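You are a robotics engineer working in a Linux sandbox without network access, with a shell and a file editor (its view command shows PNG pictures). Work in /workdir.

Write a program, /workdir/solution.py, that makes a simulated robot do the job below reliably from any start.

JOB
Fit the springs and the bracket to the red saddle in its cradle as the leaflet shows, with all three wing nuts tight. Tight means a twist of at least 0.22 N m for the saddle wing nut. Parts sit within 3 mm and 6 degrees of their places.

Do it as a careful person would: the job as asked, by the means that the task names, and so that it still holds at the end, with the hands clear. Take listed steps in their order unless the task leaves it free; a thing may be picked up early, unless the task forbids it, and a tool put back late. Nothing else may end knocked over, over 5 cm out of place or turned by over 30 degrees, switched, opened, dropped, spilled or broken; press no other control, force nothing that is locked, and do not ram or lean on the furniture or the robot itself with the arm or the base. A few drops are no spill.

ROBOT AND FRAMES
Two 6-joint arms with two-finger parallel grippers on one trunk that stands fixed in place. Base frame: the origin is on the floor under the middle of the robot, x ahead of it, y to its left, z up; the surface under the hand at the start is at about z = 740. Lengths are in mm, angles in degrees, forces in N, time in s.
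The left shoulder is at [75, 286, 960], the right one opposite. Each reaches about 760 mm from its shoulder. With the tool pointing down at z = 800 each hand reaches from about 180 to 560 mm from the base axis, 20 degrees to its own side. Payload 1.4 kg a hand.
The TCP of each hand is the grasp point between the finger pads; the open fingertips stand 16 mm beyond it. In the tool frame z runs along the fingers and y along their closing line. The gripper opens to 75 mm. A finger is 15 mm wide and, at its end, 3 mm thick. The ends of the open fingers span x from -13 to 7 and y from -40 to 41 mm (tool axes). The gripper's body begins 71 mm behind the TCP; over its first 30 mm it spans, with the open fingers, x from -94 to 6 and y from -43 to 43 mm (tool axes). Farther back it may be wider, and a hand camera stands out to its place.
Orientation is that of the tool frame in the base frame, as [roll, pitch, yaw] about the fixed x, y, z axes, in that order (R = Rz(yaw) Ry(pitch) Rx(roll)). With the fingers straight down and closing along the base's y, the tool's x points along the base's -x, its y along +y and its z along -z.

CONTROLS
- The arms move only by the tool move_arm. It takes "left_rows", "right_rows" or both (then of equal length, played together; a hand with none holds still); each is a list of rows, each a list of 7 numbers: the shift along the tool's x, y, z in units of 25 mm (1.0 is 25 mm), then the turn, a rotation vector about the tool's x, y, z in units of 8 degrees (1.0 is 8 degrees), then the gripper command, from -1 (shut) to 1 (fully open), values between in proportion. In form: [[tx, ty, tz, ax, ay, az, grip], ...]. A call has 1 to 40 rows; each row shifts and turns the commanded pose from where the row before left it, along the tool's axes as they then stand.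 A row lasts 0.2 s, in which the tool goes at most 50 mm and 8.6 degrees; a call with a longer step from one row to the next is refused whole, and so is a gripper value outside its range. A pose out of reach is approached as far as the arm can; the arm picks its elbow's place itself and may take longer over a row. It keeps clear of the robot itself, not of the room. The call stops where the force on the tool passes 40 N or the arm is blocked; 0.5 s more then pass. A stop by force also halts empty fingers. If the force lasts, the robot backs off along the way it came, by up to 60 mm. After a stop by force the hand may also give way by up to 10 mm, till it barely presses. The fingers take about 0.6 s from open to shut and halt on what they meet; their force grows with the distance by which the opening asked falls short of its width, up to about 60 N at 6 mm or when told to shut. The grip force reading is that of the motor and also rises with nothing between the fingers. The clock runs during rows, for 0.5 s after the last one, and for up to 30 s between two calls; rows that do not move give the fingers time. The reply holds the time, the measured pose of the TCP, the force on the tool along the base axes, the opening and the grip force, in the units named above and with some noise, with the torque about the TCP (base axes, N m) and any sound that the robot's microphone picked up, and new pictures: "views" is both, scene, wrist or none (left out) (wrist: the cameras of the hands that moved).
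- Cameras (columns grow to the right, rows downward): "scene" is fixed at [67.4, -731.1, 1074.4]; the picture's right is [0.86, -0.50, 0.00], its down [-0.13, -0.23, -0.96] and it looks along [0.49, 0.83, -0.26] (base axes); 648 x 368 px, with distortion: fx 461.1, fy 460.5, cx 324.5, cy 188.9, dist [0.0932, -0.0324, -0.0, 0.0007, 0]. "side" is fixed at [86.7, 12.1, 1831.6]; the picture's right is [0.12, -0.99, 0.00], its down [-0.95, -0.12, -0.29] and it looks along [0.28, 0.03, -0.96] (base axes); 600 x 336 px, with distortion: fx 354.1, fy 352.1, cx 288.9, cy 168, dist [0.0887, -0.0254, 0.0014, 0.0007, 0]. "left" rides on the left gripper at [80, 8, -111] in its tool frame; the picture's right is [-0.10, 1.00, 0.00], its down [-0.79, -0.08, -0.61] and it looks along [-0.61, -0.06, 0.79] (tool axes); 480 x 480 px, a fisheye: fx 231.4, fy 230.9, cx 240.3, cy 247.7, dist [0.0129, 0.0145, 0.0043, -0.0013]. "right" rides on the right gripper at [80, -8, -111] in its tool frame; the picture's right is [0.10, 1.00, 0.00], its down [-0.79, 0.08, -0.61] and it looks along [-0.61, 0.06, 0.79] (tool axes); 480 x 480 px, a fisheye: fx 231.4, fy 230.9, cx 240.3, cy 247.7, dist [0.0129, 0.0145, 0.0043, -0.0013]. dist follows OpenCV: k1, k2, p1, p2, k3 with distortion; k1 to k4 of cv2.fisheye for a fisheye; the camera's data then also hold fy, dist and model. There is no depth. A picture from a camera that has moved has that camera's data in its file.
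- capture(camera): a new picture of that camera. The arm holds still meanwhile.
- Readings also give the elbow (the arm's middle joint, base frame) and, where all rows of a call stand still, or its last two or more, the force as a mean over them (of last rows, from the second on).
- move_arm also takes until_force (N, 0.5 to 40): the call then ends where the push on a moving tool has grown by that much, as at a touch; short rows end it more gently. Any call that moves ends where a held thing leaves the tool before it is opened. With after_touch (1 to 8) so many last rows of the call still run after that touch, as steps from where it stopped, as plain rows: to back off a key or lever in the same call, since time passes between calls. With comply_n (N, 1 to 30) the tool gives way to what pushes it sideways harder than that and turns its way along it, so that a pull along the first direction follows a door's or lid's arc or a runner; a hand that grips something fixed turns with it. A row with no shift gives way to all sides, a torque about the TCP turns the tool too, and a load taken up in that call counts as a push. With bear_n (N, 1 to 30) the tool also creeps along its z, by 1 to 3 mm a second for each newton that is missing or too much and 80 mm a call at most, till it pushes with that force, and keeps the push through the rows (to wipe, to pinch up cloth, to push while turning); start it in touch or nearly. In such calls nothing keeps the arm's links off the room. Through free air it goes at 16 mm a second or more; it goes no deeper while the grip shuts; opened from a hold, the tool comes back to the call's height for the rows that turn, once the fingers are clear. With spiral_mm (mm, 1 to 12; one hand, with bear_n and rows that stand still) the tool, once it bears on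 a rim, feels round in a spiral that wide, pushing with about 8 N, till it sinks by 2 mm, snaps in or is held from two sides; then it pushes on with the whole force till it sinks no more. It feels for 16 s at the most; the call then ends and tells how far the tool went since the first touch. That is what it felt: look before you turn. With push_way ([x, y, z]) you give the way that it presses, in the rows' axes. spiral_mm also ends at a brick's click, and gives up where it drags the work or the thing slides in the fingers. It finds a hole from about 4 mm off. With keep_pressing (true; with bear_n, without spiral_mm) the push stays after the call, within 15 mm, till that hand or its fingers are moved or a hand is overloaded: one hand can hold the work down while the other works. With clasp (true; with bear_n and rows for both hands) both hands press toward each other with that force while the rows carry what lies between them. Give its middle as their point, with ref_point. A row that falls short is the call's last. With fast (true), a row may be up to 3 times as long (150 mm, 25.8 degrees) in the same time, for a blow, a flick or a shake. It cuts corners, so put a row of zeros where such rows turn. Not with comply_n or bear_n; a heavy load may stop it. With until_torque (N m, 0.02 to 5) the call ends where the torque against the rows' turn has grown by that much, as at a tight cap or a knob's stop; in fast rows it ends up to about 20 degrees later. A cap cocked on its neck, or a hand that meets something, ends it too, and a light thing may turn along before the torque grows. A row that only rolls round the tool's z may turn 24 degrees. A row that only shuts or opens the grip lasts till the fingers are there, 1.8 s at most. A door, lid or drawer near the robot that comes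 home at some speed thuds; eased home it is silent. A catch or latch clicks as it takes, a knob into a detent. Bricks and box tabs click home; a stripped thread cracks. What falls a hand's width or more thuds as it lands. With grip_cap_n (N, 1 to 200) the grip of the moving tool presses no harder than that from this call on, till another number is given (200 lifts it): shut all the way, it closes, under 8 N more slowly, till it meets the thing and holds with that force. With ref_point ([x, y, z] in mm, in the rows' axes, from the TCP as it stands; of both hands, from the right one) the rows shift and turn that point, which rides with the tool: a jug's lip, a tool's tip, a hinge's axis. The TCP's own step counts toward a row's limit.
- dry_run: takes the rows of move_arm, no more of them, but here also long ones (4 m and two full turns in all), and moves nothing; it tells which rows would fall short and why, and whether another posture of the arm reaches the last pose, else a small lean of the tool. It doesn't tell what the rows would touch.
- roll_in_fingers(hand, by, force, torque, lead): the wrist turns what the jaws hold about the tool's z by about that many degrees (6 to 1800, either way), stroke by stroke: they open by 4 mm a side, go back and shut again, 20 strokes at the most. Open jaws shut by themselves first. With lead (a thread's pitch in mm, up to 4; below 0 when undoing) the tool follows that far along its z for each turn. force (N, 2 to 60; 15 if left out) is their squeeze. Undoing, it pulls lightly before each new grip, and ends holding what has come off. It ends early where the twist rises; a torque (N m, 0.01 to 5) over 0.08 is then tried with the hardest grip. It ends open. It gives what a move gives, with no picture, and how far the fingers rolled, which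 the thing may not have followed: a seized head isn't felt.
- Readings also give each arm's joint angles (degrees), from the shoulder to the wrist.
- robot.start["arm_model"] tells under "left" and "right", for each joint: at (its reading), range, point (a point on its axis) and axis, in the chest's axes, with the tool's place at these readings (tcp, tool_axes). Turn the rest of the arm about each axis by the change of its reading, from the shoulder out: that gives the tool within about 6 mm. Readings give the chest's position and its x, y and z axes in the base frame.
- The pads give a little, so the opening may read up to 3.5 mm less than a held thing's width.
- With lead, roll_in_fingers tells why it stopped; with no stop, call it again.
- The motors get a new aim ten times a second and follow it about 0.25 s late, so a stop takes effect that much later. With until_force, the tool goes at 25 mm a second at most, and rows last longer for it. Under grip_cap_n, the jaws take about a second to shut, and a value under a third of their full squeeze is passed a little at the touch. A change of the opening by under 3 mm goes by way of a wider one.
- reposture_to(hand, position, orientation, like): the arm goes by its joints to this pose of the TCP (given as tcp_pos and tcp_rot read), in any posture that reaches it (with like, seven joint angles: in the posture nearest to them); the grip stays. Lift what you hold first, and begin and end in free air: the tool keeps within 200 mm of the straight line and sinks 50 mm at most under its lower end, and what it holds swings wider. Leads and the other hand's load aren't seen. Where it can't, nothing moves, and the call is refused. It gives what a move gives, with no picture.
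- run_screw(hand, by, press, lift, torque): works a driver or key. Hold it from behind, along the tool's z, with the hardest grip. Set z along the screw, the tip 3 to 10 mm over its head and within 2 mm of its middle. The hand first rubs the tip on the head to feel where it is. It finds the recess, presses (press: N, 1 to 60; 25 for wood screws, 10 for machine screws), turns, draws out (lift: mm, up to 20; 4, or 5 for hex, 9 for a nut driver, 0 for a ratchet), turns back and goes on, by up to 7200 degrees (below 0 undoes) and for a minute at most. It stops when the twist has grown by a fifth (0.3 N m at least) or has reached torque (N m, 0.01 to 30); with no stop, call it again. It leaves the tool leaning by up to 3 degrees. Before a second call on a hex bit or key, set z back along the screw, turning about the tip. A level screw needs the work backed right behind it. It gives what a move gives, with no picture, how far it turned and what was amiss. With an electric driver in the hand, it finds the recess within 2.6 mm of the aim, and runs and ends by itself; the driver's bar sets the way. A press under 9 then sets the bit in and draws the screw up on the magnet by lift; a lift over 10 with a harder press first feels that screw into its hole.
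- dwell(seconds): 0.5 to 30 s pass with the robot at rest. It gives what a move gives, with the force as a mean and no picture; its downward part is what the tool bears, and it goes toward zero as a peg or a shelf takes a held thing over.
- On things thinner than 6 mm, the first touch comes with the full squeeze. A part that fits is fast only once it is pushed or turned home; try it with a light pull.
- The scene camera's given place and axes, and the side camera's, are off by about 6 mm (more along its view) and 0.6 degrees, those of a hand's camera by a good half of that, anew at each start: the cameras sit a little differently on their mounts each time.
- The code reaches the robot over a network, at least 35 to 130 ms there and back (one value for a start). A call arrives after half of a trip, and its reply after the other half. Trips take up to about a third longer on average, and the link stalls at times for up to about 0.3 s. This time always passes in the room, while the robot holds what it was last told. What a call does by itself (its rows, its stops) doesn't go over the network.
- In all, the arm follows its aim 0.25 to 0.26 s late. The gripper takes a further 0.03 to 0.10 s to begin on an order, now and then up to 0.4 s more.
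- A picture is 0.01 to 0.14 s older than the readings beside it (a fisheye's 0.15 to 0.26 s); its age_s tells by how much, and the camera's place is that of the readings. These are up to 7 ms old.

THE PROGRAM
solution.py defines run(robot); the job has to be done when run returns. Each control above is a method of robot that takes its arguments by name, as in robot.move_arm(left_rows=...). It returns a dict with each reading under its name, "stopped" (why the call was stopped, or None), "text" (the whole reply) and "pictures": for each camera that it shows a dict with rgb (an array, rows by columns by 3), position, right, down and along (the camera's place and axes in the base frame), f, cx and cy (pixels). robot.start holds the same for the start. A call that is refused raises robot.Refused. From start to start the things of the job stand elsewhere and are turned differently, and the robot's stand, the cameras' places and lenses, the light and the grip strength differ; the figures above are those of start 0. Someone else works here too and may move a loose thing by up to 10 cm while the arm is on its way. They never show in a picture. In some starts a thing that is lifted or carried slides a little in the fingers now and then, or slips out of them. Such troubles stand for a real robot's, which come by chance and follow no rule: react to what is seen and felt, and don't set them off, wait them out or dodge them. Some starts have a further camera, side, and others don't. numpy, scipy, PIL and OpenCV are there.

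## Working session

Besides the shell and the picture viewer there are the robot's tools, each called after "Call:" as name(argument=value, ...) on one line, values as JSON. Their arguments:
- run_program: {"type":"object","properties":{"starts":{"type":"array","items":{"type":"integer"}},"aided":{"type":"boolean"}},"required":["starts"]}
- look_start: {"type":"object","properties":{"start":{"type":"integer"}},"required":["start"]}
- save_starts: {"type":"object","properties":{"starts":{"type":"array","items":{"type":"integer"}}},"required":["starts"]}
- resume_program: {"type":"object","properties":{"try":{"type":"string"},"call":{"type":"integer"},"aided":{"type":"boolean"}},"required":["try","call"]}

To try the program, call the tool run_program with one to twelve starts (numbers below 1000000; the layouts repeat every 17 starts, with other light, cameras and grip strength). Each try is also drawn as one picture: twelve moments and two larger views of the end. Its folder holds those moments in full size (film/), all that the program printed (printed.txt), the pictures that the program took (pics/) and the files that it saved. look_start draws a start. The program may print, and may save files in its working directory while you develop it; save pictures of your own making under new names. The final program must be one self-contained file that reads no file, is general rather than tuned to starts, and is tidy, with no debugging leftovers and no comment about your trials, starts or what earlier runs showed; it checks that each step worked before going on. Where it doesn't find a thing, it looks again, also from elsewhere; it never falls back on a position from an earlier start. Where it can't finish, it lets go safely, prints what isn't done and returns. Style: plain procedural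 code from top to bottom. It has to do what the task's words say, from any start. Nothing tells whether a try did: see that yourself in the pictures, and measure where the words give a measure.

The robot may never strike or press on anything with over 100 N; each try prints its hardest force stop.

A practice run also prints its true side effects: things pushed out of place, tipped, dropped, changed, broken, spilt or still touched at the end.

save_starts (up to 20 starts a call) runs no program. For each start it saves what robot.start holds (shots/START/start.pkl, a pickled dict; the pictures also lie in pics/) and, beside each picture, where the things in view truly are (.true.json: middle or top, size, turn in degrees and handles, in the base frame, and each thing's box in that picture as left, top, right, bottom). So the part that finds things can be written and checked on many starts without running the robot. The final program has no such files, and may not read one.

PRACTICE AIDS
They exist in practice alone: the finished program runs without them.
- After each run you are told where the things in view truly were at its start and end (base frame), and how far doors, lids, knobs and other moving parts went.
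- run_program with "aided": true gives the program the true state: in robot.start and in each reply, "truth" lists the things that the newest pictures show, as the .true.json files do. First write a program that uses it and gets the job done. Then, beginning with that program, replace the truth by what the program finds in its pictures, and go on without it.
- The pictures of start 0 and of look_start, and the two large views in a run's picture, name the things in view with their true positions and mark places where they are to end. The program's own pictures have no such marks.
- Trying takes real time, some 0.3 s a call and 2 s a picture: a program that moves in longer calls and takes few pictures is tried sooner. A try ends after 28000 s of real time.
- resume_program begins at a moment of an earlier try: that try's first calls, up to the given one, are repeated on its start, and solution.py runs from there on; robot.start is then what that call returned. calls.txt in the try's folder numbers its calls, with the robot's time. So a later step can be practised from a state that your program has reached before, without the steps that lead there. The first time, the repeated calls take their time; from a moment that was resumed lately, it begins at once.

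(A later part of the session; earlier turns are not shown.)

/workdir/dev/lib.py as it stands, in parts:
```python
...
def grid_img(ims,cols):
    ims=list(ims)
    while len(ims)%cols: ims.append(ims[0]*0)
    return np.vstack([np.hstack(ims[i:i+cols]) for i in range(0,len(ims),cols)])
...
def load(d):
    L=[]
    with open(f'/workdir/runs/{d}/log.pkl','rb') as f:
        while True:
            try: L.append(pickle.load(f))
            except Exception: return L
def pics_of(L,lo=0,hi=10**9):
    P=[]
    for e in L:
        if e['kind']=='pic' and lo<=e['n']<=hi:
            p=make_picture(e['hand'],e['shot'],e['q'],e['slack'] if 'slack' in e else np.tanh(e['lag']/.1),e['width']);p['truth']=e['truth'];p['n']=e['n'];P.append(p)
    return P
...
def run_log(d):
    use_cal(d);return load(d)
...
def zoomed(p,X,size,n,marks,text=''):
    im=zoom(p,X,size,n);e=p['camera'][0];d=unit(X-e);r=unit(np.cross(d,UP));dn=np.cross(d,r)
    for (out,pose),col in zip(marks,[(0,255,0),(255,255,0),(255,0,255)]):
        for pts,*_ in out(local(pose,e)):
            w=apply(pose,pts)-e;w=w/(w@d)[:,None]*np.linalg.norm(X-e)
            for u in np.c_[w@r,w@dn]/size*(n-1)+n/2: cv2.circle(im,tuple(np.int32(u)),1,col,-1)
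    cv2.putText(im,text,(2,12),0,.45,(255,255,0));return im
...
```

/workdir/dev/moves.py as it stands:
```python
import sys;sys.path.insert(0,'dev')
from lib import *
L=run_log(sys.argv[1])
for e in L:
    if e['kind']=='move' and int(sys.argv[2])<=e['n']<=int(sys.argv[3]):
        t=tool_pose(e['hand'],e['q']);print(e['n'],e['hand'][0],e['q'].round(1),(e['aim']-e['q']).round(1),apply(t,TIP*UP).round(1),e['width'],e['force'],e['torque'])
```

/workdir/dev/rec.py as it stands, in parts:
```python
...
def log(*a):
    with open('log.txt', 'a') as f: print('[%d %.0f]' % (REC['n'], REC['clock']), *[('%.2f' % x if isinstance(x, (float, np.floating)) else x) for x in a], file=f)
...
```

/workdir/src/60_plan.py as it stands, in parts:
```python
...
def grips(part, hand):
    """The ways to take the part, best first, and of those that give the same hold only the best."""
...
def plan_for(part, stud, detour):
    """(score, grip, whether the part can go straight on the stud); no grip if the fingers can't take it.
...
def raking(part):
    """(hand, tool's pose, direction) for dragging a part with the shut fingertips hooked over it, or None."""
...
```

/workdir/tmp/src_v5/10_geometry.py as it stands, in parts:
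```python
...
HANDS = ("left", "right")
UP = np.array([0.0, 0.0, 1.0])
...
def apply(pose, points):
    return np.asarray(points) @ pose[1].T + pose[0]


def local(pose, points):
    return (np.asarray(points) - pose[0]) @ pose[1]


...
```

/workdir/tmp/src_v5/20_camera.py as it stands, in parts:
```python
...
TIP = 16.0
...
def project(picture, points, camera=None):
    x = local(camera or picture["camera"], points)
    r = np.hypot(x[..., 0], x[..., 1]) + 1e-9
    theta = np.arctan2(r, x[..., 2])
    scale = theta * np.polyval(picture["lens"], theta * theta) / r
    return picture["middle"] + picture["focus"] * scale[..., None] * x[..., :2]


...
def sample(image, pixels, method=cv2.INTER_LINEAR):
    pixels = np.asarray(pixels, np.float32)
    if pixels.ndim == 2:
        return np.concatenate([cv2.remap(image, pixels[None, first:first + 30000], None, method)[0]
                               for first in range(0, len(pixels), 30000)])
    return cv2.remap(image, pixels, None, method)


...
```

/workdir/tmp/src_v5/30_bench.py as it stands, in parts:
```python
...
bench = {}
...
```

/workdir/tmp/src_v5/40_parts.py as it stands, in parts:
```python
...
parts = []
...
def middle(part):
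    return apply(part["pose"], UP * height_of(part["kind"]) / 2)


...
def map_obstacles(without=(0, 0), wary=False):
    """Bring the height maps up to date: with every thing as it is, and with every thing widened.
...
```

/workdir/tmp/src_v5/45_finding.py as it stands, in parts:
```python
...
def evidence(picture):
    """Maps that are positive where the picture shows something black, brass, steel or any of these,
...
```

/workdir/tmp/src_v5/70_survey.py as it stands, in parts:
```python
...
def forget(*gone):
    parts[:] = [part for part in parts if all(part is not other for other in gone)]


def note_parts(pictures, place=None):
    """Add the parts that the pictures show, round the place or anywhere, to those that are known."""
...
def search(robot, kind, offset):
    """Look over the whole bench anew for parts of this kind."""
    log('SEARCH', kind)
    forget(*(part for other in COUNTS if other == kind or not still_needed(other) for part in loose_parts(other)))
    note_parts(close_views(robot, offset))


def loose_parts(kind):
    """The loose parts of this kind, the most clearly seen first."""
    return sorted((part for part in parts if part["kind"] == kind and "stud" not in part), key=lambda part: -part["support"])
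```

View /workdir/tmp/a.png

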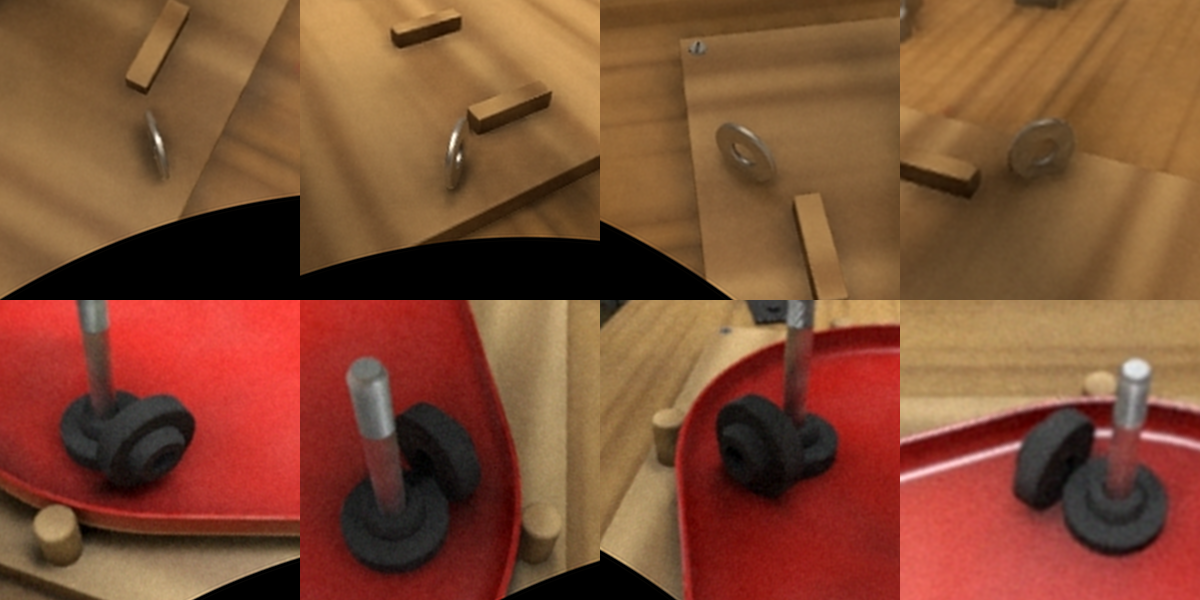

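```bash
cd /workdir; export OMP_NUM_THREADS=1 OPENBLAS_NUM_THREADS=1; rm -f tmp/a.png; python - <<'E'
import sys;sys.path.insert(0,'dev')
from lib import *
ims=[]
for d,lo,hi,X,k in (('017_start265',497,507,[286,-148,759],2),):
    L=run_log(d);P=pics_of(L,lo,hi)[:4]
    st=[e for e in L if e['kind']=='state' and e['n']<=lo][-1];parts[:]=[dict(p) for p in st['parts']];bench.update(st['bench']);bench['saddle']=bench['rest']
    X=np.array(X,float)
    P+=sorted(pics_of(L,507,545),key=lambda p:np.linalg.norm(p['camera'][0]-X)+1000*(sample(p['open'],project(p,X[None]),cv2.INTER_NEAREST).item()==0))[:4]
    for c in (None,3):
        for p in P:
            im=cv2.cvtColor(np.uint8(np.clip(p['smooth']/128.,0,255)),cv2.COLOR_RGB2BGR) if c is None else np.uint8(np.clip(128+1.27*evidence(p)[...,c],0,255))[...,None].repeat(3,2)
            u=project(p,X[None])[0];ims.append(cv2.resize(cv2.getRectSubPix(im,(80,80),(float(u[0]),float(u[1]))),(160,160),interpolation=cv2.INTER_NEAREST))
cv2.imwrite('tmp/a.png',grid_img(ims,8))
E
sed -n 95,235p src/20_camera.py
```

```text
def make_picture(hand, shot, q, slack, width):
    picture = {"hand": hand, "q": q, "slack": slack, "width": width, "rgb": shot["rgb"],
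               "smooth": cv2.GaussianBlur(np.uint16(shot["rgb"]) * 128, (0, 0), 0.6),
               "middle": np.array([shot["cx"], shot["cy"]]), "focus": np.array([shot["f"], shot["fy"]]),
               "lens": np.r_[np.asarray(shot["dist"])[::-1], 1.0]}
    locate_picture(picture)
    return picture


# ---------------------------------------------------------------- fitting outlines to pictures
# An outline is a list of (points, tangents, outward directions, channel). The channel tells that
# the thing is "dark", "grey" or "red" against its surroundings; with "colour" any change counts as an edge.
# The picture is averaged along each tangent, so that long ones blur a spring's coils away.

def polyline(corners, spacing):
    """Evenly spread points along a line through the corners, and their tangents."""
    corners = np.array(corners, float)
    points, tangents = [], []
    for a, b in zip(corners, corners[1:]):
        n = max(1, int(round(np.linalg.norm(b - a) / spacing)))
        points.append(a + (np.arange(n)[:, None] + 0.5) / n * (b - a))
        tangents.append(np.tile(unit(b - a), (n, 1)))
    return np.vstack(points), np.vstack(tangents)


def pictured_edges(outline, pose, pictures):
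    """For each piece of the outline in each picture: the picture, the points, their pixels, how these
    move with the points, the outward normals there, and a gauge of the edges' strength."""
    for picture in pictures:
        for points, tangents, outward, channel in outline(local(pose, picture["camera"][0])):
            if len(points):
                points = apply(pose, points)
                pixels = project(picture, points[:, None] + np.vstack([np.zeros(3), 0.05 * np.eye(3)]))
                slope = (pixels[:, 1:] - pixels[:, :1]) / 0.05
                along, out = (np.einsum("ni,nij->nj", way @ pose[1].T, slope) for way in (tangents, outward))
                normal = unit(along[:, ::-1] * [1, -1])
                normal *= np.where((out * normal).sum(1, keepdims=True) < 0, -1, 1)
                yield picture, points, pixels[:, :1], slope, normal, partial(edge_strength, picture, along, normal, channel)


def edge_strength(picture, along, normal, channel, pixels):
    inner, outer = (sum(colours(picture, pixels + (side * normal + way * along)[:, None], cv2.INTER_CUBIC)
                        for way in (-1, 0, 1)) / 3 for side in (-0.5, 0.5))
    if channel == "red":
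        return (inner - outer) @ [1.5, -2.5, 0.8]
    if channel == "grey":
        return np.log((outer + 0.1) / (inner + 0.1)) @ [1, 0, -1]
    if channel == "dark":
        return np.log((outer @ [0.5, 0.5, 0] + 0.3) / (inner @ [0.5, 0.5, 0] + 0.3))
    return np.linalg.norm(inner - outer, axis=2) / (inner.mean((1, 2))[:, None] + 0.3)


def find_edges(picture, pixels, normal, gauge, reach):
    """For each pixel: how far off its edge lies along the normal, and how strong it is."""
    offsets = np.arange(-reach - 1, reach + 1.01, 0.5)
    line = pixels + offsets[:, None] * normal[:, None]
    drop, visible = gauge(line[:, 1:-1]), sample(picture["open"], line, cv2.INTER_NEAREST)
    before, peak, after = drop[:, :-2], drop[:, 1:-1], drop[:, 2:]
    merit = np.where((peak >= before) & (peak > after), np.maximum(peak, 0), 0) * visible[:, :-4] * visible[:, 4:]
    best = (np.arange(len(pixels)), (np.sqrt(merit) * np.exp(-0.5 * (offsets[2:-2] / reach) ** 2)).argmax(1))
    fine = 0.25 * (before[best] - after[best]) / np.minimum(before[best] - 2 * peak[best] + after[best], -1e-6)
    return offsets[2:-2][best[1]] + np.clip(fine, -0.25, 0.25), np.where(visible[:, len(offsets) // 2] > 0, merit[best], np.nan)


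def edge_match(outline, pose, pictures, shifts):
    """For each of these shifts of a thing: how well its outline lies on the pictures' edges, from 0 to 1."""
    found, total = np.zeros(len(shifts)), 0
    for picture, _, pixels, slope, _, gauge in pictured_edges(outline, pose, pictures):
        moved = pixels + shifts @ slope
        visible = sample(cv2.erode(picture["open"], np.ones((3, 3))), moved, cv2.INTER_NEAREST)
        found, total = found + (np.sqrt(np.clip(gauge(moved) / 0.3, 0, 1)) * visible).sum(0), total + visible.sum(0)
    return found / np.maximum(total, 20)


def fit_pose(outline, pose, pictures, spread, reaches, prior=None, axes=(np.eye(3), np.eye(3))):
    """Move a thing till its outline lies on the pictures' edges.

    outline(eye) gives the outline in the thing's frame. spread tells how far the thing may shift
    and turn from the prior pose, along and about the given axes. Returns the pose and the share of the
    visible outline that lies on an edge."""
    prior = prior or pose
    hold = block_diag(*axes).T / np.array(spread, float)[:, None]
    support = 0.0
    for reach in reaches:
        rows, misses = [hold], [hold @ np.r_[prior[0] - pose[0], rotvec(prior[1] @ pose[1].T)]]
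        found = total = 0
        for picture, points, pixels, slope, normal, gauge in pictured_edges(outline, pose, pictures):
            miss, strength = find_edges(picture, pixels, normal, gauge, reach)
            slope = np.einsum("nij,nj->ni", slope, normal)
            trust = np.clip(np.nan_to_num(strength) / 0.12 - 0.15, 0, 1)
            weight = trust / np.sqrt(1 + (miss / (0.3 * reach)) ** 2) / (0.4 * reach)
            rows.append(weight[:, None] * np.c_[slope, np.radians(np.cross(points - pose[0], slope))])
            misses.append(weight * miss)
            found += (np.sqrt(trust) * np.exp(-miss ** 2)).sum()
            total += np.isfinite(strength).sum()
        step = np.linalg.lstsq(np.vstack(rows), np.concatenate(misses), rcond=None)[0]
        pose = pose[0] + step[:3], rot(step[3:]) @ pose[1]
        support = found / max(total, 20)
    return pose, support


def spot(outline, pose, centre, picture, reach, give, held=False):
    """Find a thing in one picture, within reach of where it is expected: (pose, support).

    give tells how far it may have turned about its own axes. One picture doesn't tell the distance, so
    the thing is taken to be about as high as expected. A held thing may have slid down between the fingers."""
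    centre = apply(pose, centre)
    axes = swing(UP, centre - picture["camera"][0])
    shifts = level_grid([-reach] * 2, [reach + 0.1] * 2, 0, 0.75).reshape(-1, 3) @ axes.T
    unlikely = 0.12 * (shifts ** 2).sum(1) / reach ** 2 + 0.01 * held * (shifts @ picture["tool"][1][:, 1]) ** 2
    best = (edge_match(outline, pose, [picture], shifts) - unlikely).argmax()
    found, own = shifted(pose, shifts[best]), local(pose, centre)
    for reaches in ([4, 3, 2], [2, 1.5]):
        found, support = fit_pose(outline, found, [picture], [2, 2, 1e-3, *give], reaches, (found[0], pose[1]), (axes, pose[1]))
        slides = np.outer(np.arange(-15, 15, 0.2), axes[:, 2])
        x, y, z = (apply(found, own) + slides - centre).T
        cost = x * x + y * y + np.where(held & (z < 0), 3 * np.log(1 + z * z / 2), (3 - 1.5 * held) * z * z)
        found = shifted(found, slides[cost.argmin()])
    return found, support


# ---------------------------------------------------------------- self-calibration

def finger_outline(width):
    outline = []
    for side in (-1, 1):
        corners = np.array([(-35, 0.95, -18), (-15.8, 0.65, 4.5), (-6.3, 0.15, TIP), (5.5, 0.15, TIP),
                            (5.5, 2.83, TIP), (5.65, 6.25, -4)])
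        corners[:, 1] = side * (corners[:, 1] + width / 2)
        points, tangents = polyline(corners, 2.0)
        outward = side * np.cross(tangents, [-0.6, 0, 0.8])
        outline.append((points, tangents, outward, "dark"))
    return outline


def fingertips_seen(pictures):
    """Where the middle between the open fingertips lies in the frame of their hand's camera."""
    bare = dict(pictures[0], camera=MOUNT[pictures[0]["hand"]], open=np.ones_like(pictures[0]["open"]),
                smooth=np.sort([picture["smooth"] for picture in pictures], axis=0)[int(0.7 * len(pictures))])
    outline = finger_outline(FULL_OPENING)
```

View /workdir/tmp/a.png

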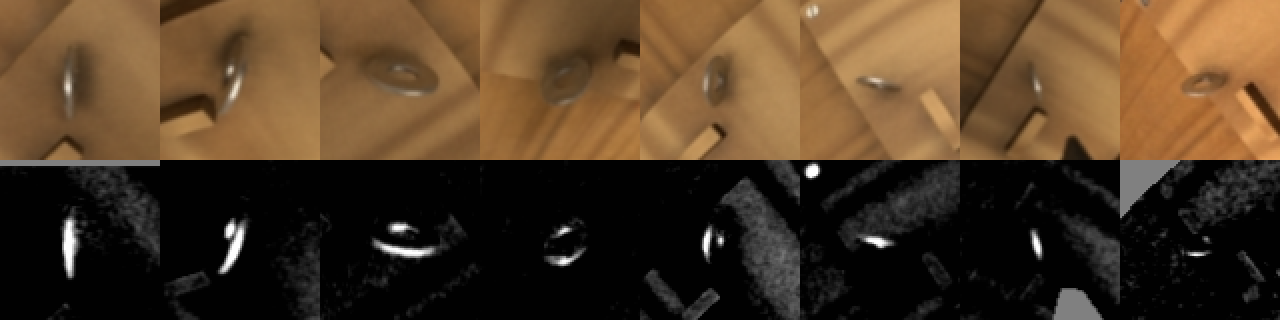

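```bash
cd /workdir; python - <<'E'
import glob,re,numpy as np
R=[]
for d in sorted(glob.glob('runs/01[457]*')):
    cur=None
    for l in open(d+'/log.txt'):
        m=re.search(r'PLAN (\w+) \d \[(.*?)\] tilt (\S+) (\w+) grip (\S+) lean (\S+) w (\S+)',l)
        if m: cur=m
        elif ' shut ' in l and cur:
            w=l.split();ok=abs(float(w[3])+1-float(w[4]))<5.5 and float(w[3])>1
            R.append([d[5:],l.split()[0],cur[1],cur[2],float(cur[3]),float(cur[5]),float(cur[6]),float(cur[7]),float(w[3]),ok]);cur=None
        elif ' lifted ' in l and R and float(l.split()[-1])<1: R[-1][-1]=False
for lo,hi in((-99,0),(0,3),(3,5),(5,7),(7,99)):
    S=[r for r in R if lo<=r[5]<hi];print(lo,hi,len(S),sum(not r[-1] for r in S))
for r in R:
    if r[5]<2 or not r[-1]: print(r)
E
```

```text
-99 0 5 1
0 3 6 2
3 5 29 1
5 7 56 2
7 99 423 8
['014_start223', '[83', 'nut', ' 398.6  -374.89  751.5 ', 0.0, 10.8, 15.0, 17.0, 15.5, False]
['014_start226', '[231', 'nut', '486.91  72.17 769.5 ', 0.0, 10.72, 10.0, 3.8, 0.0, False]
['014_start226', '[373', 'nut', '425.77 -49.18 779.66', 115.08, 7.66, 55.0, 3.8, 0.0, False]
['014_start236', '[73', 'nut', ' 363.24 -130.48  760.5 ', 0.0, 8.0, 10.0, 17.0, 15.6, False]
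['015_start240', '[562', 'washer', ' 551.66 -202.05  750.  ', 0.0, 5.81, 32.5, 22.0, 0.0, False]
['015_start240', '[588', 'washer', ' 498.62 -283.24  750.  ', 0.0, 5.81, 32.5, 22.0, 0.0, False]
['015_start240', '[1045', 'nut', ' 373.27 -335.21  747.23', 118.5, 1.59, 67.5, 41.0, 40.2, True]
['015_start246', '[100', 'pad', '553.58 -79.14 755.5 ', 0.0, 7.9, 32.5, 32.0, 29.9, False]
['015_start246', '[978', 'nut', ' 294.77 -227.04  746.81', 119.97, -1.13, 47.5, 41.0, 40.2, True]
['015_start247', '[931', 'nut', ' 719.81 -145.71  751.5 ', 0.0, -0.09, 50.0, 3.8, 2.7, True]
['015_start250', '[639', 'washer', ' 385.09 -110.4   741.  ', 0.0, 2.85, 32.5, 22.0, 0.0, False]
['015_start254', '[478', 'washer', ' 417.95 -167.31  758.  ', 0.0, 11.1, 2.5, 22.0, 31.4, False]
['015_start254', '[499', 'washer', ' 417.83 -167.6   758.  ', 0.0, 11.1, 2.5, 22.0, 32.0, False]
['015_start254', '[519', 'washer', ' 417.88 -167.38  758.  ', 0.0, 10.18, 5.0, 22.0, 31.7, False]
['015_start254', '[593', 'washer', ' 467.4  -123.27  750.  ', 0.0, 3.92, 32.5, 22.0, 0.0, False]
['017_start257', '[1021', 'nut', ' 375.71 -331.46  748.39', 96.34, 1.07, -37.5, 41.0, 11.7, False]
['017_start258', '[600', 'washer', '425.36 -60.41 755.17', 44.88, -0.39, 0.0, 22.0, 19.4, True]
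['017_start264', '[957', 'nut', ' 720.05 -146.28  751.5 ', 0.0, -0.07, 50.0, 3.8, 2.8, True]
['017_start265', '[493', 'washer', ' 295.25 -129.48  753.61', 25.68, -5.14, 0.0, 22.0, 1.4, False]
['017_start267', '[523', 'washer', ' 384.16 -110.15  741.  ', 0.0, 0.13, 20.0, 22.0, 19.1, True]
```

```bash
cd /workdir; export OMP_NUM_THREADS=1 OPENBLAS_NUM_THREADS=1; rm -f tmp/a.png; cat > tmp/t1.py <<'E'
import sys;sys.path.insert(0,'dev')
from lib import *
L=run_log('017_start265');st=[e for e in L if e['kind']=='state'][-1];parts[:]=[dict(p) for p in st['parts']];bench.update(st['bench']);bench['saddle']=bench['rest']
P=pics_of(L,475,485)[:4];w=loose_parts('washer')[0];forget(w);note_parts(P,middle(w));w=loose_parts('washer')[0]
print(middle(w),w['pose'][1][:,2],local(bench['frame'],middle(w)),[(p['kind'],middle(p)) for p in parts if 'stud' not in p])
map_obstacles(w['pose'][0])
for h in HANDS:
    for g in grips(w,h)[:6]: print(h,g['score'],apply(g['tool'],TIP*UP)-middle(w),g['tool'][1][:,1],g['tool'][1][:,2],g['opening'])
sc,g,dr=plan_for(w,2,8.5);print('plan',sc,g['score'],apply(g['tool'],TIP*UP)-middle(w),g['tool'][1][:,1],g['tool'][1][:,2])
r=raking(w);print(r[0],apply(r[1],TIP*UP)-middle(w),r[1][1][:,2],r[2])
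P+=pics_of(L,486,488)
cv2.imwrite('tmp/a.png',grid_img([zoomed(p,middle(w),80,250,[(partial(part_outline,'washer'),w['pose'])]) for p in P],5))
E
python tmp/t1.py
```

```text
[ 295.25 -129.48  753.61] [-0.43 -0.02  0.9 ] [ -69.99 -369.48  753.61] [('nut', array([ 394.51, -223.23,  751.5 ])), ('nut', array([439.46, -10.54, 760.5 ])), ('nut', array([ 301.56, -111.83,  760.13])), ('nut', array([229.98,  82.97, 751.5 ])), ('washer', array([ 295.25, -129.48,  753.61]))]
left -7.2810316866770295 [-2.57 -2.57 -4.33] [-0.71  0.71  0.  ] [-0.03 -0.03 -1.  ] 43
left -7.33924483424607 [-3.   -3.   -4.04] [-0.71  0.71  0.  ] [-0.06 -0.06 -1.  ] 43
left -7.997682090919074 [-3.41 -3.41 -3.15] [-0.71  0.71  0.  ] [-0.09 -0.09 -0.99] 43
left -8.728031108578083 [-3.78 -3.78 -3.05] [-0.71  0.71  0.  ] [-0.12 -0.12 -0.98] 43
left -17.18031706333144 [-2.8  -2.8  -0.83] [ 0.71 -0.71  0.  ] [-0.48 -0.48 -0.74] 43
left -17.6084800655114 [-2.71 -2.71 -0.65] [ 0.71 -0.71  0.  ] [-0.5  -0.5  -0.71] 43
right -5.141248243350719 [-2.12 -2.12 -4.61] [-0.71  0.71  0.  ] [ 0.  0. -1.] 43
right -5.351559355310466 [-2.57 -2.57 -4.33] [-0.71  0.71  0.  ] [-0.03 -0.03 -1.  ] 43
right -5.406710312374104 [-1.67 -1.67 -4.36] [-0.71  0.71  0.  ] [ 0.03  0.03 -1.  ] 43
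right -5.587069596739471 [-3.   -3.   -4.04] [-0.71  0.71  0.  ] [-0.06 -0.06 -1.  ] 43
right -5.954322305489566 [ 2.08 -2.98 -4.36] [0.82 0.57 0.  ] [ 0.03 -0.04 -1.  ] 45
right -6.345514615959886 [-3.41 -3.41 -3.15] [-0.71  0.71  0.  ] [-0.09 -0.09 -0.99] 43
plan -5.516365827573812 -5.141248243350719 [-2.12 -2.12 -4.61] [-0.71  0.71  0.  ] [ 0.  0. -1.]
right [-1.68 -2.49  4.28] [ 0.1   0.14 -0.98] [-0.56 -0.83 -0.  ]
```

View /workdir/tmp/a.png

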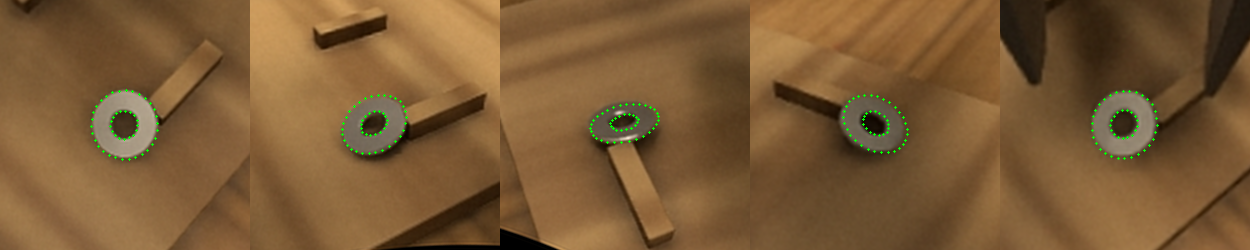

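```bash
cd /workdir; grep -n "found\|LOOK\|SEARCH" runs/017_start265/log.txt | cut -c1-150 | head -40; python - <<'E'
import sys;sys.path.insert(0,'dev')
from lib import *
L=load('017_start265');seen=set()
for e in L:
    if e['kind']=='pic':
        for t in e['truth']:
            if 'wing nut' in t['name'] or 'washer' in t['name']:
                k=(t['name'],tuple(np.round(np.array(t['centre'])/6)))
                if k not in seen: seen.add(k);print(e['n'],t['name'],t['centre'],t['tilt'])
E
```

```text
1:[59 130]   found bracket [420.14 599.09 777.  ] tilt 0.00 sup 0.70 area None
2:[59 130]   found spring [631.52 -15.36 760.  ] tilt 0.00 sup 0.68 area 712.00
3:[59 130]   found pad [ 271.67 -221.68  746.5 ] tilt 0.00 sup 0.82 area 491.19
4:[59 130]   found spring [ 546.07 -197.69  760.  ] tilt 0.00 sup 0.61 area 789.66
5:[59 130]   found pad [365.75 -16.77 755.5 ] tilt 0.00 sup 0.85 area 477.76
6:[59 130]   found pad [216.05 -35.67 752.01] tilt 32.49 sup 0.86 area 383.24
7:[59 130]   found cup [456.28 -67.59 754.  ] tilt 0.00 sup 0.70 area 409.24
8:[59 130]   found cup [209.68 257.24 745.  ] tilt 0.00 sup 0.49 area 406.52
9:[59 130]   found spacer [ 460.45 -207.36  761.5 ] tilt 0.00 sup 0.69 area 399.80
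10:[59 130]   found washer [ 386.77 -103.34  750.  ] tilt 0.00 sup 0.73 area 236.93
11:[59 130]   found washer [ 294.88 -129.21  752.79] tilt 24.14 sup 0.79 area 209.40
12:[59 130]   found washer [271.58 -44.05 750.  ] tilt 0.00 sup 0.65 area 217.17
13:[59 130]   found nut [ 394.51 -223.23  751.5 ] tilt 0.00 sup 0.69 area 134.64
14:[59 130]   found nut [230.51  85.05 751.5 ] tilt 0.00 sup 0.62 area 93.23
15:[59 130]   found nut [439.14 -10.77 760.5 ] tilt 0.00 sup 0.70 area 86.60
18:[61 164] LOOK [365.75 -16.77 755.5 ]
19:[71 198]   found pad [375.15 -45.33 755.5 ] tilt 0.00 sup 0.71 area 541.06
20:[71 198]   found cup [456.52 -67.14 754.  ] tilt 0.00 sup 0.71 area 256.09
21:[71 198]   found nut [439.46 -10.54 760.5 ] tilt 0.00 sup 0.71 area 66.89
22:[71 198]   found nut [249.68  51.54 768.83] tilt 158.81 sup 0.31 area 57.87
23:[71 198]   found nut [ 301.56 -111.83  760.13] tilt 171.12 sup 0.39 area 57.95
69:[145 373] LOOK [216.05 -35.67 752.01]
70:[154 407]   found pad [215.77 -36.79 753.21] tilt 31.70 sup 0.66 area 532.56
71:[154 407]   found washer [271.28 -44.76 750.  ] tilt 0.00 sup 0.65 area 187.63
72:[154 407]   found nut [229.98  82.97 751.5 ] tilt 0.00 sup 0.67 area 90.79
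73:[154 407]   found washer [ 294.15 -130.23  753.88] tilt 22.91 sup 0.82 area 110.08
82:[171 440] LOOK [356.62 -35.2  756.72]
83:[180 469]   found pad [356.91 -35.55 755.5 ] tilt 0.00 sup 0.62 area 542.27
259:[474 1114] LOOK [ 294.15 -130.23  753.88]
260:[485 1147]   found washer [ 295.25 -129.48  753.61] tilt 25.68 sup 0.54 area 199.63
265:[496 1166] LOOK [ 295.3  -129.19  753.74]
266:[506 1191] SEARCH washer
267:[544 1277]   found nut [305.16 340.57 765.25] tilt 118.30 sup 0.23 area 154.33
268:[544 1277] SEARCH washer
269:[586 1377]   found nut [ 394.65 -222.76  751.5 ] tilt 0.00 sup 0.70 area 108.28
270:[586 1377] SEARCH washer
5 saddle washer [270.0, -42.0, 750.0] 0
5 saddle washer [385.0, -102.0, 750.0] 0
5 saddle washer [292.0, -128.0, 754.0] 24
5 saddle wing nut [229.0, 87.0, 751.0] 0
5 saddle wing nut [392.0, -222.0, 751.0] 0
5 saddle wing nut [438.0, -10.0, 760.0] 0
430 saddle washer [386.0, -98.0, 772.0] 2
433 saddle washer [425.0, 304.0, 837.0] 21
445 saddle washer [423.0, 303.0, 814.0] 0
457 saddle washer [269.0, -41.0, 777.0] 1
460 saddle washer [310.0, 304.0, 838.0] 21
472 saddle washer [308.0, 302.0, 814.0] 0
499 saddle washer [286.0, -148.0, 759.0] 90
```

```bash
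cd /workdir; for d in runs/01[457]*; do grep -B3 -A5 "left the tool" $d/log.txt | grep "PUT ON\|SET DOWN\|left the\|LOOK\|found\|landed\|level" | sed 's/the held thing left the tool; the commanded pose is now the measured one//' | cut -c1-90 | tr '\n' '|' | sed "s/^/${d:5} /;s/  */ /g" | cut -c1-700; [ -n "$(grep 'left the tool' $d/log.txt)" ] && echo; done; grep -B4 -A4 "force" runs/017_start266/log.txt | cut -c1-220
```

```text
014_start223 [115 298] STOPPED stopped in row 4 (right hand): |[141 341] STOPPED stopped in row 5 (right hand): |[163 374] STOPPED stopped in row 8 (right hand): |[190 437] STOPPED stopped in row 4 (right hand): |[212 471] STOPPED stopped in row 12 (right hand): |[238 515] STOPPED stopped in row 4 (right hand): |[284 614] STOPPED stopped in row 9 (right hand): |

014_start227 [323 792] STOPPED stopped in row 11 (left hand): |

014_start228 [167 492] STOPPED stopped in row 15 (left hand): |

014_start230 [218 551] STOPPED stopped in row 4 (left hand): |

014_start233 [205 549] STOPPED stopped in row 5 (left hand): |

014_start236 [137 373] STOPPED stopped in row 13 (left hand): |[339 788] STOPPED stopped in row 1 (right hand): |[342 792] LOOK [ 540.47 -178.75 754.14]|[351 816] found cup [ 539.28 -178.92 754. ] tilt 0.00 sup 0.51 area 410.82 rough 22.47|[351 816] found spring [ 461.96 -152.12 769. ] tilt 0.00 sup 0.46 area 577.61 rough 16|[351 816] found washer [ 414.2 -136.6 750. ] tilt 0.00 sup 0.70 area 85.57 rough 27.55|

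015_start239 [283 636] SET DOWN spacer [426.01 -28.09 792.05] [ 16.99 54.25 91.67 32.29 -49.15 90.1|[285 642] STOPPED stopped in row 18 (right hand): |[289 646] LOOK [450.51 -29.12 810.58]|[298 672] found spring [388.64 -55.4 753.95] tilt 90.00 sup 0.48 area 784.23|[342 773] found spacer [390.48 -54.75 752.94] tilt 90.00 sup 0.64 area 1006.60|

015_start246 [101 253] STOPPED stopped in row 6 (left hand): |[107 260] LOOK [554.41 -77.86 755.38]|[116 291] found pad [552.57 -74.88 755.5 ] tilt 0.00 sup 0.73 area 564.29|[116 291] found washer [ 500.84 -156.34 750. ] tilt 0.00 sup 0.79 area 156.09|[259 625] SET DOWN spring [ 350.24 -109.76 785.62] [ 25.75 30.9 112.36 37.57 -1.25 8|[261 630] STOPPED stopped in row 14 (right hand): |[265 635] LOOK [ 339.45 -246.96 781.34]|[273 655] found spring [ 354. -286.62 760. ] tilt 0.00 sup 0.45 area 561.80|

017_start258 [825 1939] STOPPED stopped in row 2 (left hand): |

017_start262 [121 289] PUT ON pad 1 5.18 [ -7.79 16.09 120.62 45.61 0.05 85.67]|[123 300] STOPPED stopped in row 1 (left hand): |[127 303] LOOK [359.12 300.12 855.14]|[136 333] found pad [344.67 279.61 763.62] tilt 177.79 sup 0.34 area 518.15|

017_start269 [299 716] SET DOWN spring [ 301.4 -133.67 785.83] [ 18.67 22.17 130.87 27.4 -40.75 -8|[300 724] STOPPED stopped in row 35 (right hand): |[304 729] LOOK [ 334.53 -146.91 799.13]|[313 755] found spring [ 360.2 -202.14 754. ] tilt 90.00 sup 0.40 area 376.81|[313 755] found washer [305.74 -14.43 750. ] tilt 0.00 sup 0.68 area 87.76|

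[821 1759]     twist 36.00 -34.26 [-0.03 -0.01  0.23] 15.70
[822 1760]     twist 37.20 -35.50 [ 0.01 -0.03  0.25] 15.70
[823 1761]     twist 38.40 -36.60 [-0.03 -0.02  0.25] 15.70
[824 1762]     twist 39.60 -37.81 [-0.08 -0.01  0.21] 15.70
[828 1766] STOPPED stopped in row 1 (left hand): the force on the tool passed its limit at 40 N (the readings are from after the stop); the commanded pose is now the measured one
[830 1768]     twist 1.20 -1.12 [-0.01 -0.09 -0.03] 15.40
[831 1769]     twist 2.40 -2.36 [-0.08 -0.01 -0.05] 15.40
[832 1770]     twist 3.60 -3.41 [-0.1   0.   -0.07] 15.40
[837 1775] STOPPED stopped in row 3 (left hand): the torque grew by the amount asked; the commanded pose is now the measured one
```

```bash
cd /workdir; python dev/moves.py 017_start266 823 836 | cut -c1-260; grep -v "  twist" runs/017_start266/log.txt | sed -n '/^\[78[0-9] /,/^\[9[0-9][0-9] /p' | cut -c1-200; grep -A8 "^\[825 " runs/017_start258/log.txt | cut -c1-150;  grep -B3 "^\[825 " runs/017_start258/log.txt | cut -c1-150
```

```text
823 l [-5.5 36.8 91.1 27.9  1.8  1. ] [ 0.3  0.3 -0.3  0.3  0.5  2.1] [532.1 251.7 818.3] 15.7 [-0.2 -0.9  0.8] [-0.03 -0.02  0.25]
824 l [-5.4 36.7 91.2 27.7  2.1  2.2] [ 0.4  0.4 -0.4  0.6  0.7  2.1] [532.3 251.7 818.2] 15.7 [-2.2  0.4 -0.6] [-0.08 -0.01  0.21]
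825 l [-5.4 36.7 91.1 27.8  2.1  2.2] [ 0.2  0.1  0.2 -0.4 -0.1  0. ] [532.4 251.9 818.3] 15.7 [-0.3 -0.7  0.2] [0.14 0.05 0.  ]
826 l [-5.4 36.8 91.2 27.8  2.1  2.3] [ 0.1  0.1  0.2 -0.3 -0.1 -0.1] [532.4 252.2 818.2] 61.9 [ 0.3 -0.6  0.6] [ 0.    0.01 -0.01]
827 l [-5.7 36.6 91.7 27.5  1.3  2.6] [-0.2 -0.7  0.2  0.5 -0.3  0.2] [530.5 252.5 816.7] 61.9 [ 2.7  0.3 -0.8] [ 0.02 -0.02  0.03]
829 l [-5.8 36.6 91.5 27.4  1.9  2.5] [ 0.   0.  -0.  -0.   0.1 -0.1] [532.2 249.7 818.2] 15.7 [-0.8  0.3 -0.2] [-0.09  0.   -0.1 ]
830 l [-5.5 36.6 91.5 27.4  2.5  3.6] [ 0.3  0.3 -0.1 -0.   0.2  0.3] [532.4 251.2 818. ] 15.4 [-0.4 -1.2 -0.1] [-0.01 -0.09 -0.03]
831 l [-5.4 36.7 91.5 27.5  3.1  4.8] [ 0.2  0.5 -0.2  0.1  0.1  0.3] [532.2 251.1 817.9] 15.4 [-1.4 -0.5 -0.1] [-0.08 -0.01 -0.05]
832 l [-5.4 36.7 91.4 27.5  3.5  5.8] [ 0.3  0.6 -0.4  0.2  0.3  0.4] [532.2 250.8 817.8] 15.4 [-1.5  0.4  1.3] [-0.1   0.   -0.07]
833 l [-5.4 36.7 91.4 27.6  3.5  5.9] [ 0.2  0.2  0.2 -0.4 -0.1 -0.1] [532.2 250.7 818. ] 15.4 [-0.5  0.5  0.2] [ 0.   -0.07 -0.12]
834 l [-5.4 36.7 91.4 27.5  3.5  5.9] [ 0.2  0.2  0.2 -0.4 -0.1 -0.1] [532.2 250.8 817.9] 61.9 [0.5 1.1 0.4] [-0.01 -0.01  0.  ]
835 l [-5.4 36.6 91.4 27.9  3.1  5.9] [-0.  -0.6 -0.4  0.4 -0.4 -0. ] [531.1 251.8 818.2] 61.9 [0.6 0.8 0.5] [-0.03  0.01  0.  ]
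836 l [-5.5 36.7 91.2 28.4  3.2  5.8] [ 0.  -0.6 -0.2 -0.  -0.5  0.1] [530.1 251.  818.3] 15.4 [-0.3  0.6 -0.1] [-0.04 -0.1  -0.07]
[825 1939] STOPPED stopped in row 2 (left hand): the held thing left the tool; the commanded pose is now the measured one
[826 1940]     twist 1.20 -1.06 [-0.04  0.51  0.  ] 26.00
[827 1941]     twist 2.40 -1.77 [-0.09  0.65  0.11] 26.00
[828 1942]     twist 3.60 -2.54 [-0.15  0.56  0.15] 26.00
[829 1943]     twist 4.80 -3.73 [-0.15  0.64  0.17] 25.80
[830 1944]     twist 6.00 -5.17 [-0.08  0.62  0.12] 25.60
[835 1949] STOPPED stopped in row 3 (left hand): the torque grew by the amount asked; the commanded pose is now the measured one
[836 1950]   stroke 13 w 19.40 19.40 askew 89.30 by 0.75 short 178.18 turns 5.58 [-1.1   1.94 -2.61] [-0.6  0.  -0.1] 0.18
[837 1951]     twist 1.20 -0.00 [-0.03 -0.03  0.19] 19.40
[818 1930]     twist 32.40 -31.45 [-0.01  0.02  0.11] 15.20
[823 1937] STOPPED stopped in row 2 (left hand): the torque grew by the amount asked; the commanded pose is now the measured one
[824 1938]   stroke 12 w 39.00 38.40 askew 0.44 by 1.19 short 182.94 turns 5.56 [-0.2   0.49 -0.17] [-0.2 -0.5  0.3] -0.06
[825 1939] STOPPED stopped in row 2 (left hand): the held thing left the tool; the commanded pose is now the measured one
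```

```bash
cd /workdir; ls runs/017_start266; cat runs/017_start266/printed.txt | head; grep -n "^ *82[789]" runs/017_start266/calls.txt; grep -l "passed its limit" runs/*/log.txt
```

```text
calls.txt
film
film.png
log.pkl
log.txt
pics
printed.txt
solution.py
827:827 1765.2 s move_arm
828:828 1766.3 s move_arm
829:829 1767.0 s reposture_to
runs/006_start18/log.txt
runs/007_start36/log.txt
runs/007_start40/log.txt
runs/007_start45/log.txt
runs/013_start219/log.txt
runs/015_start238/log.txt
runs/017_start266/log.txt
```

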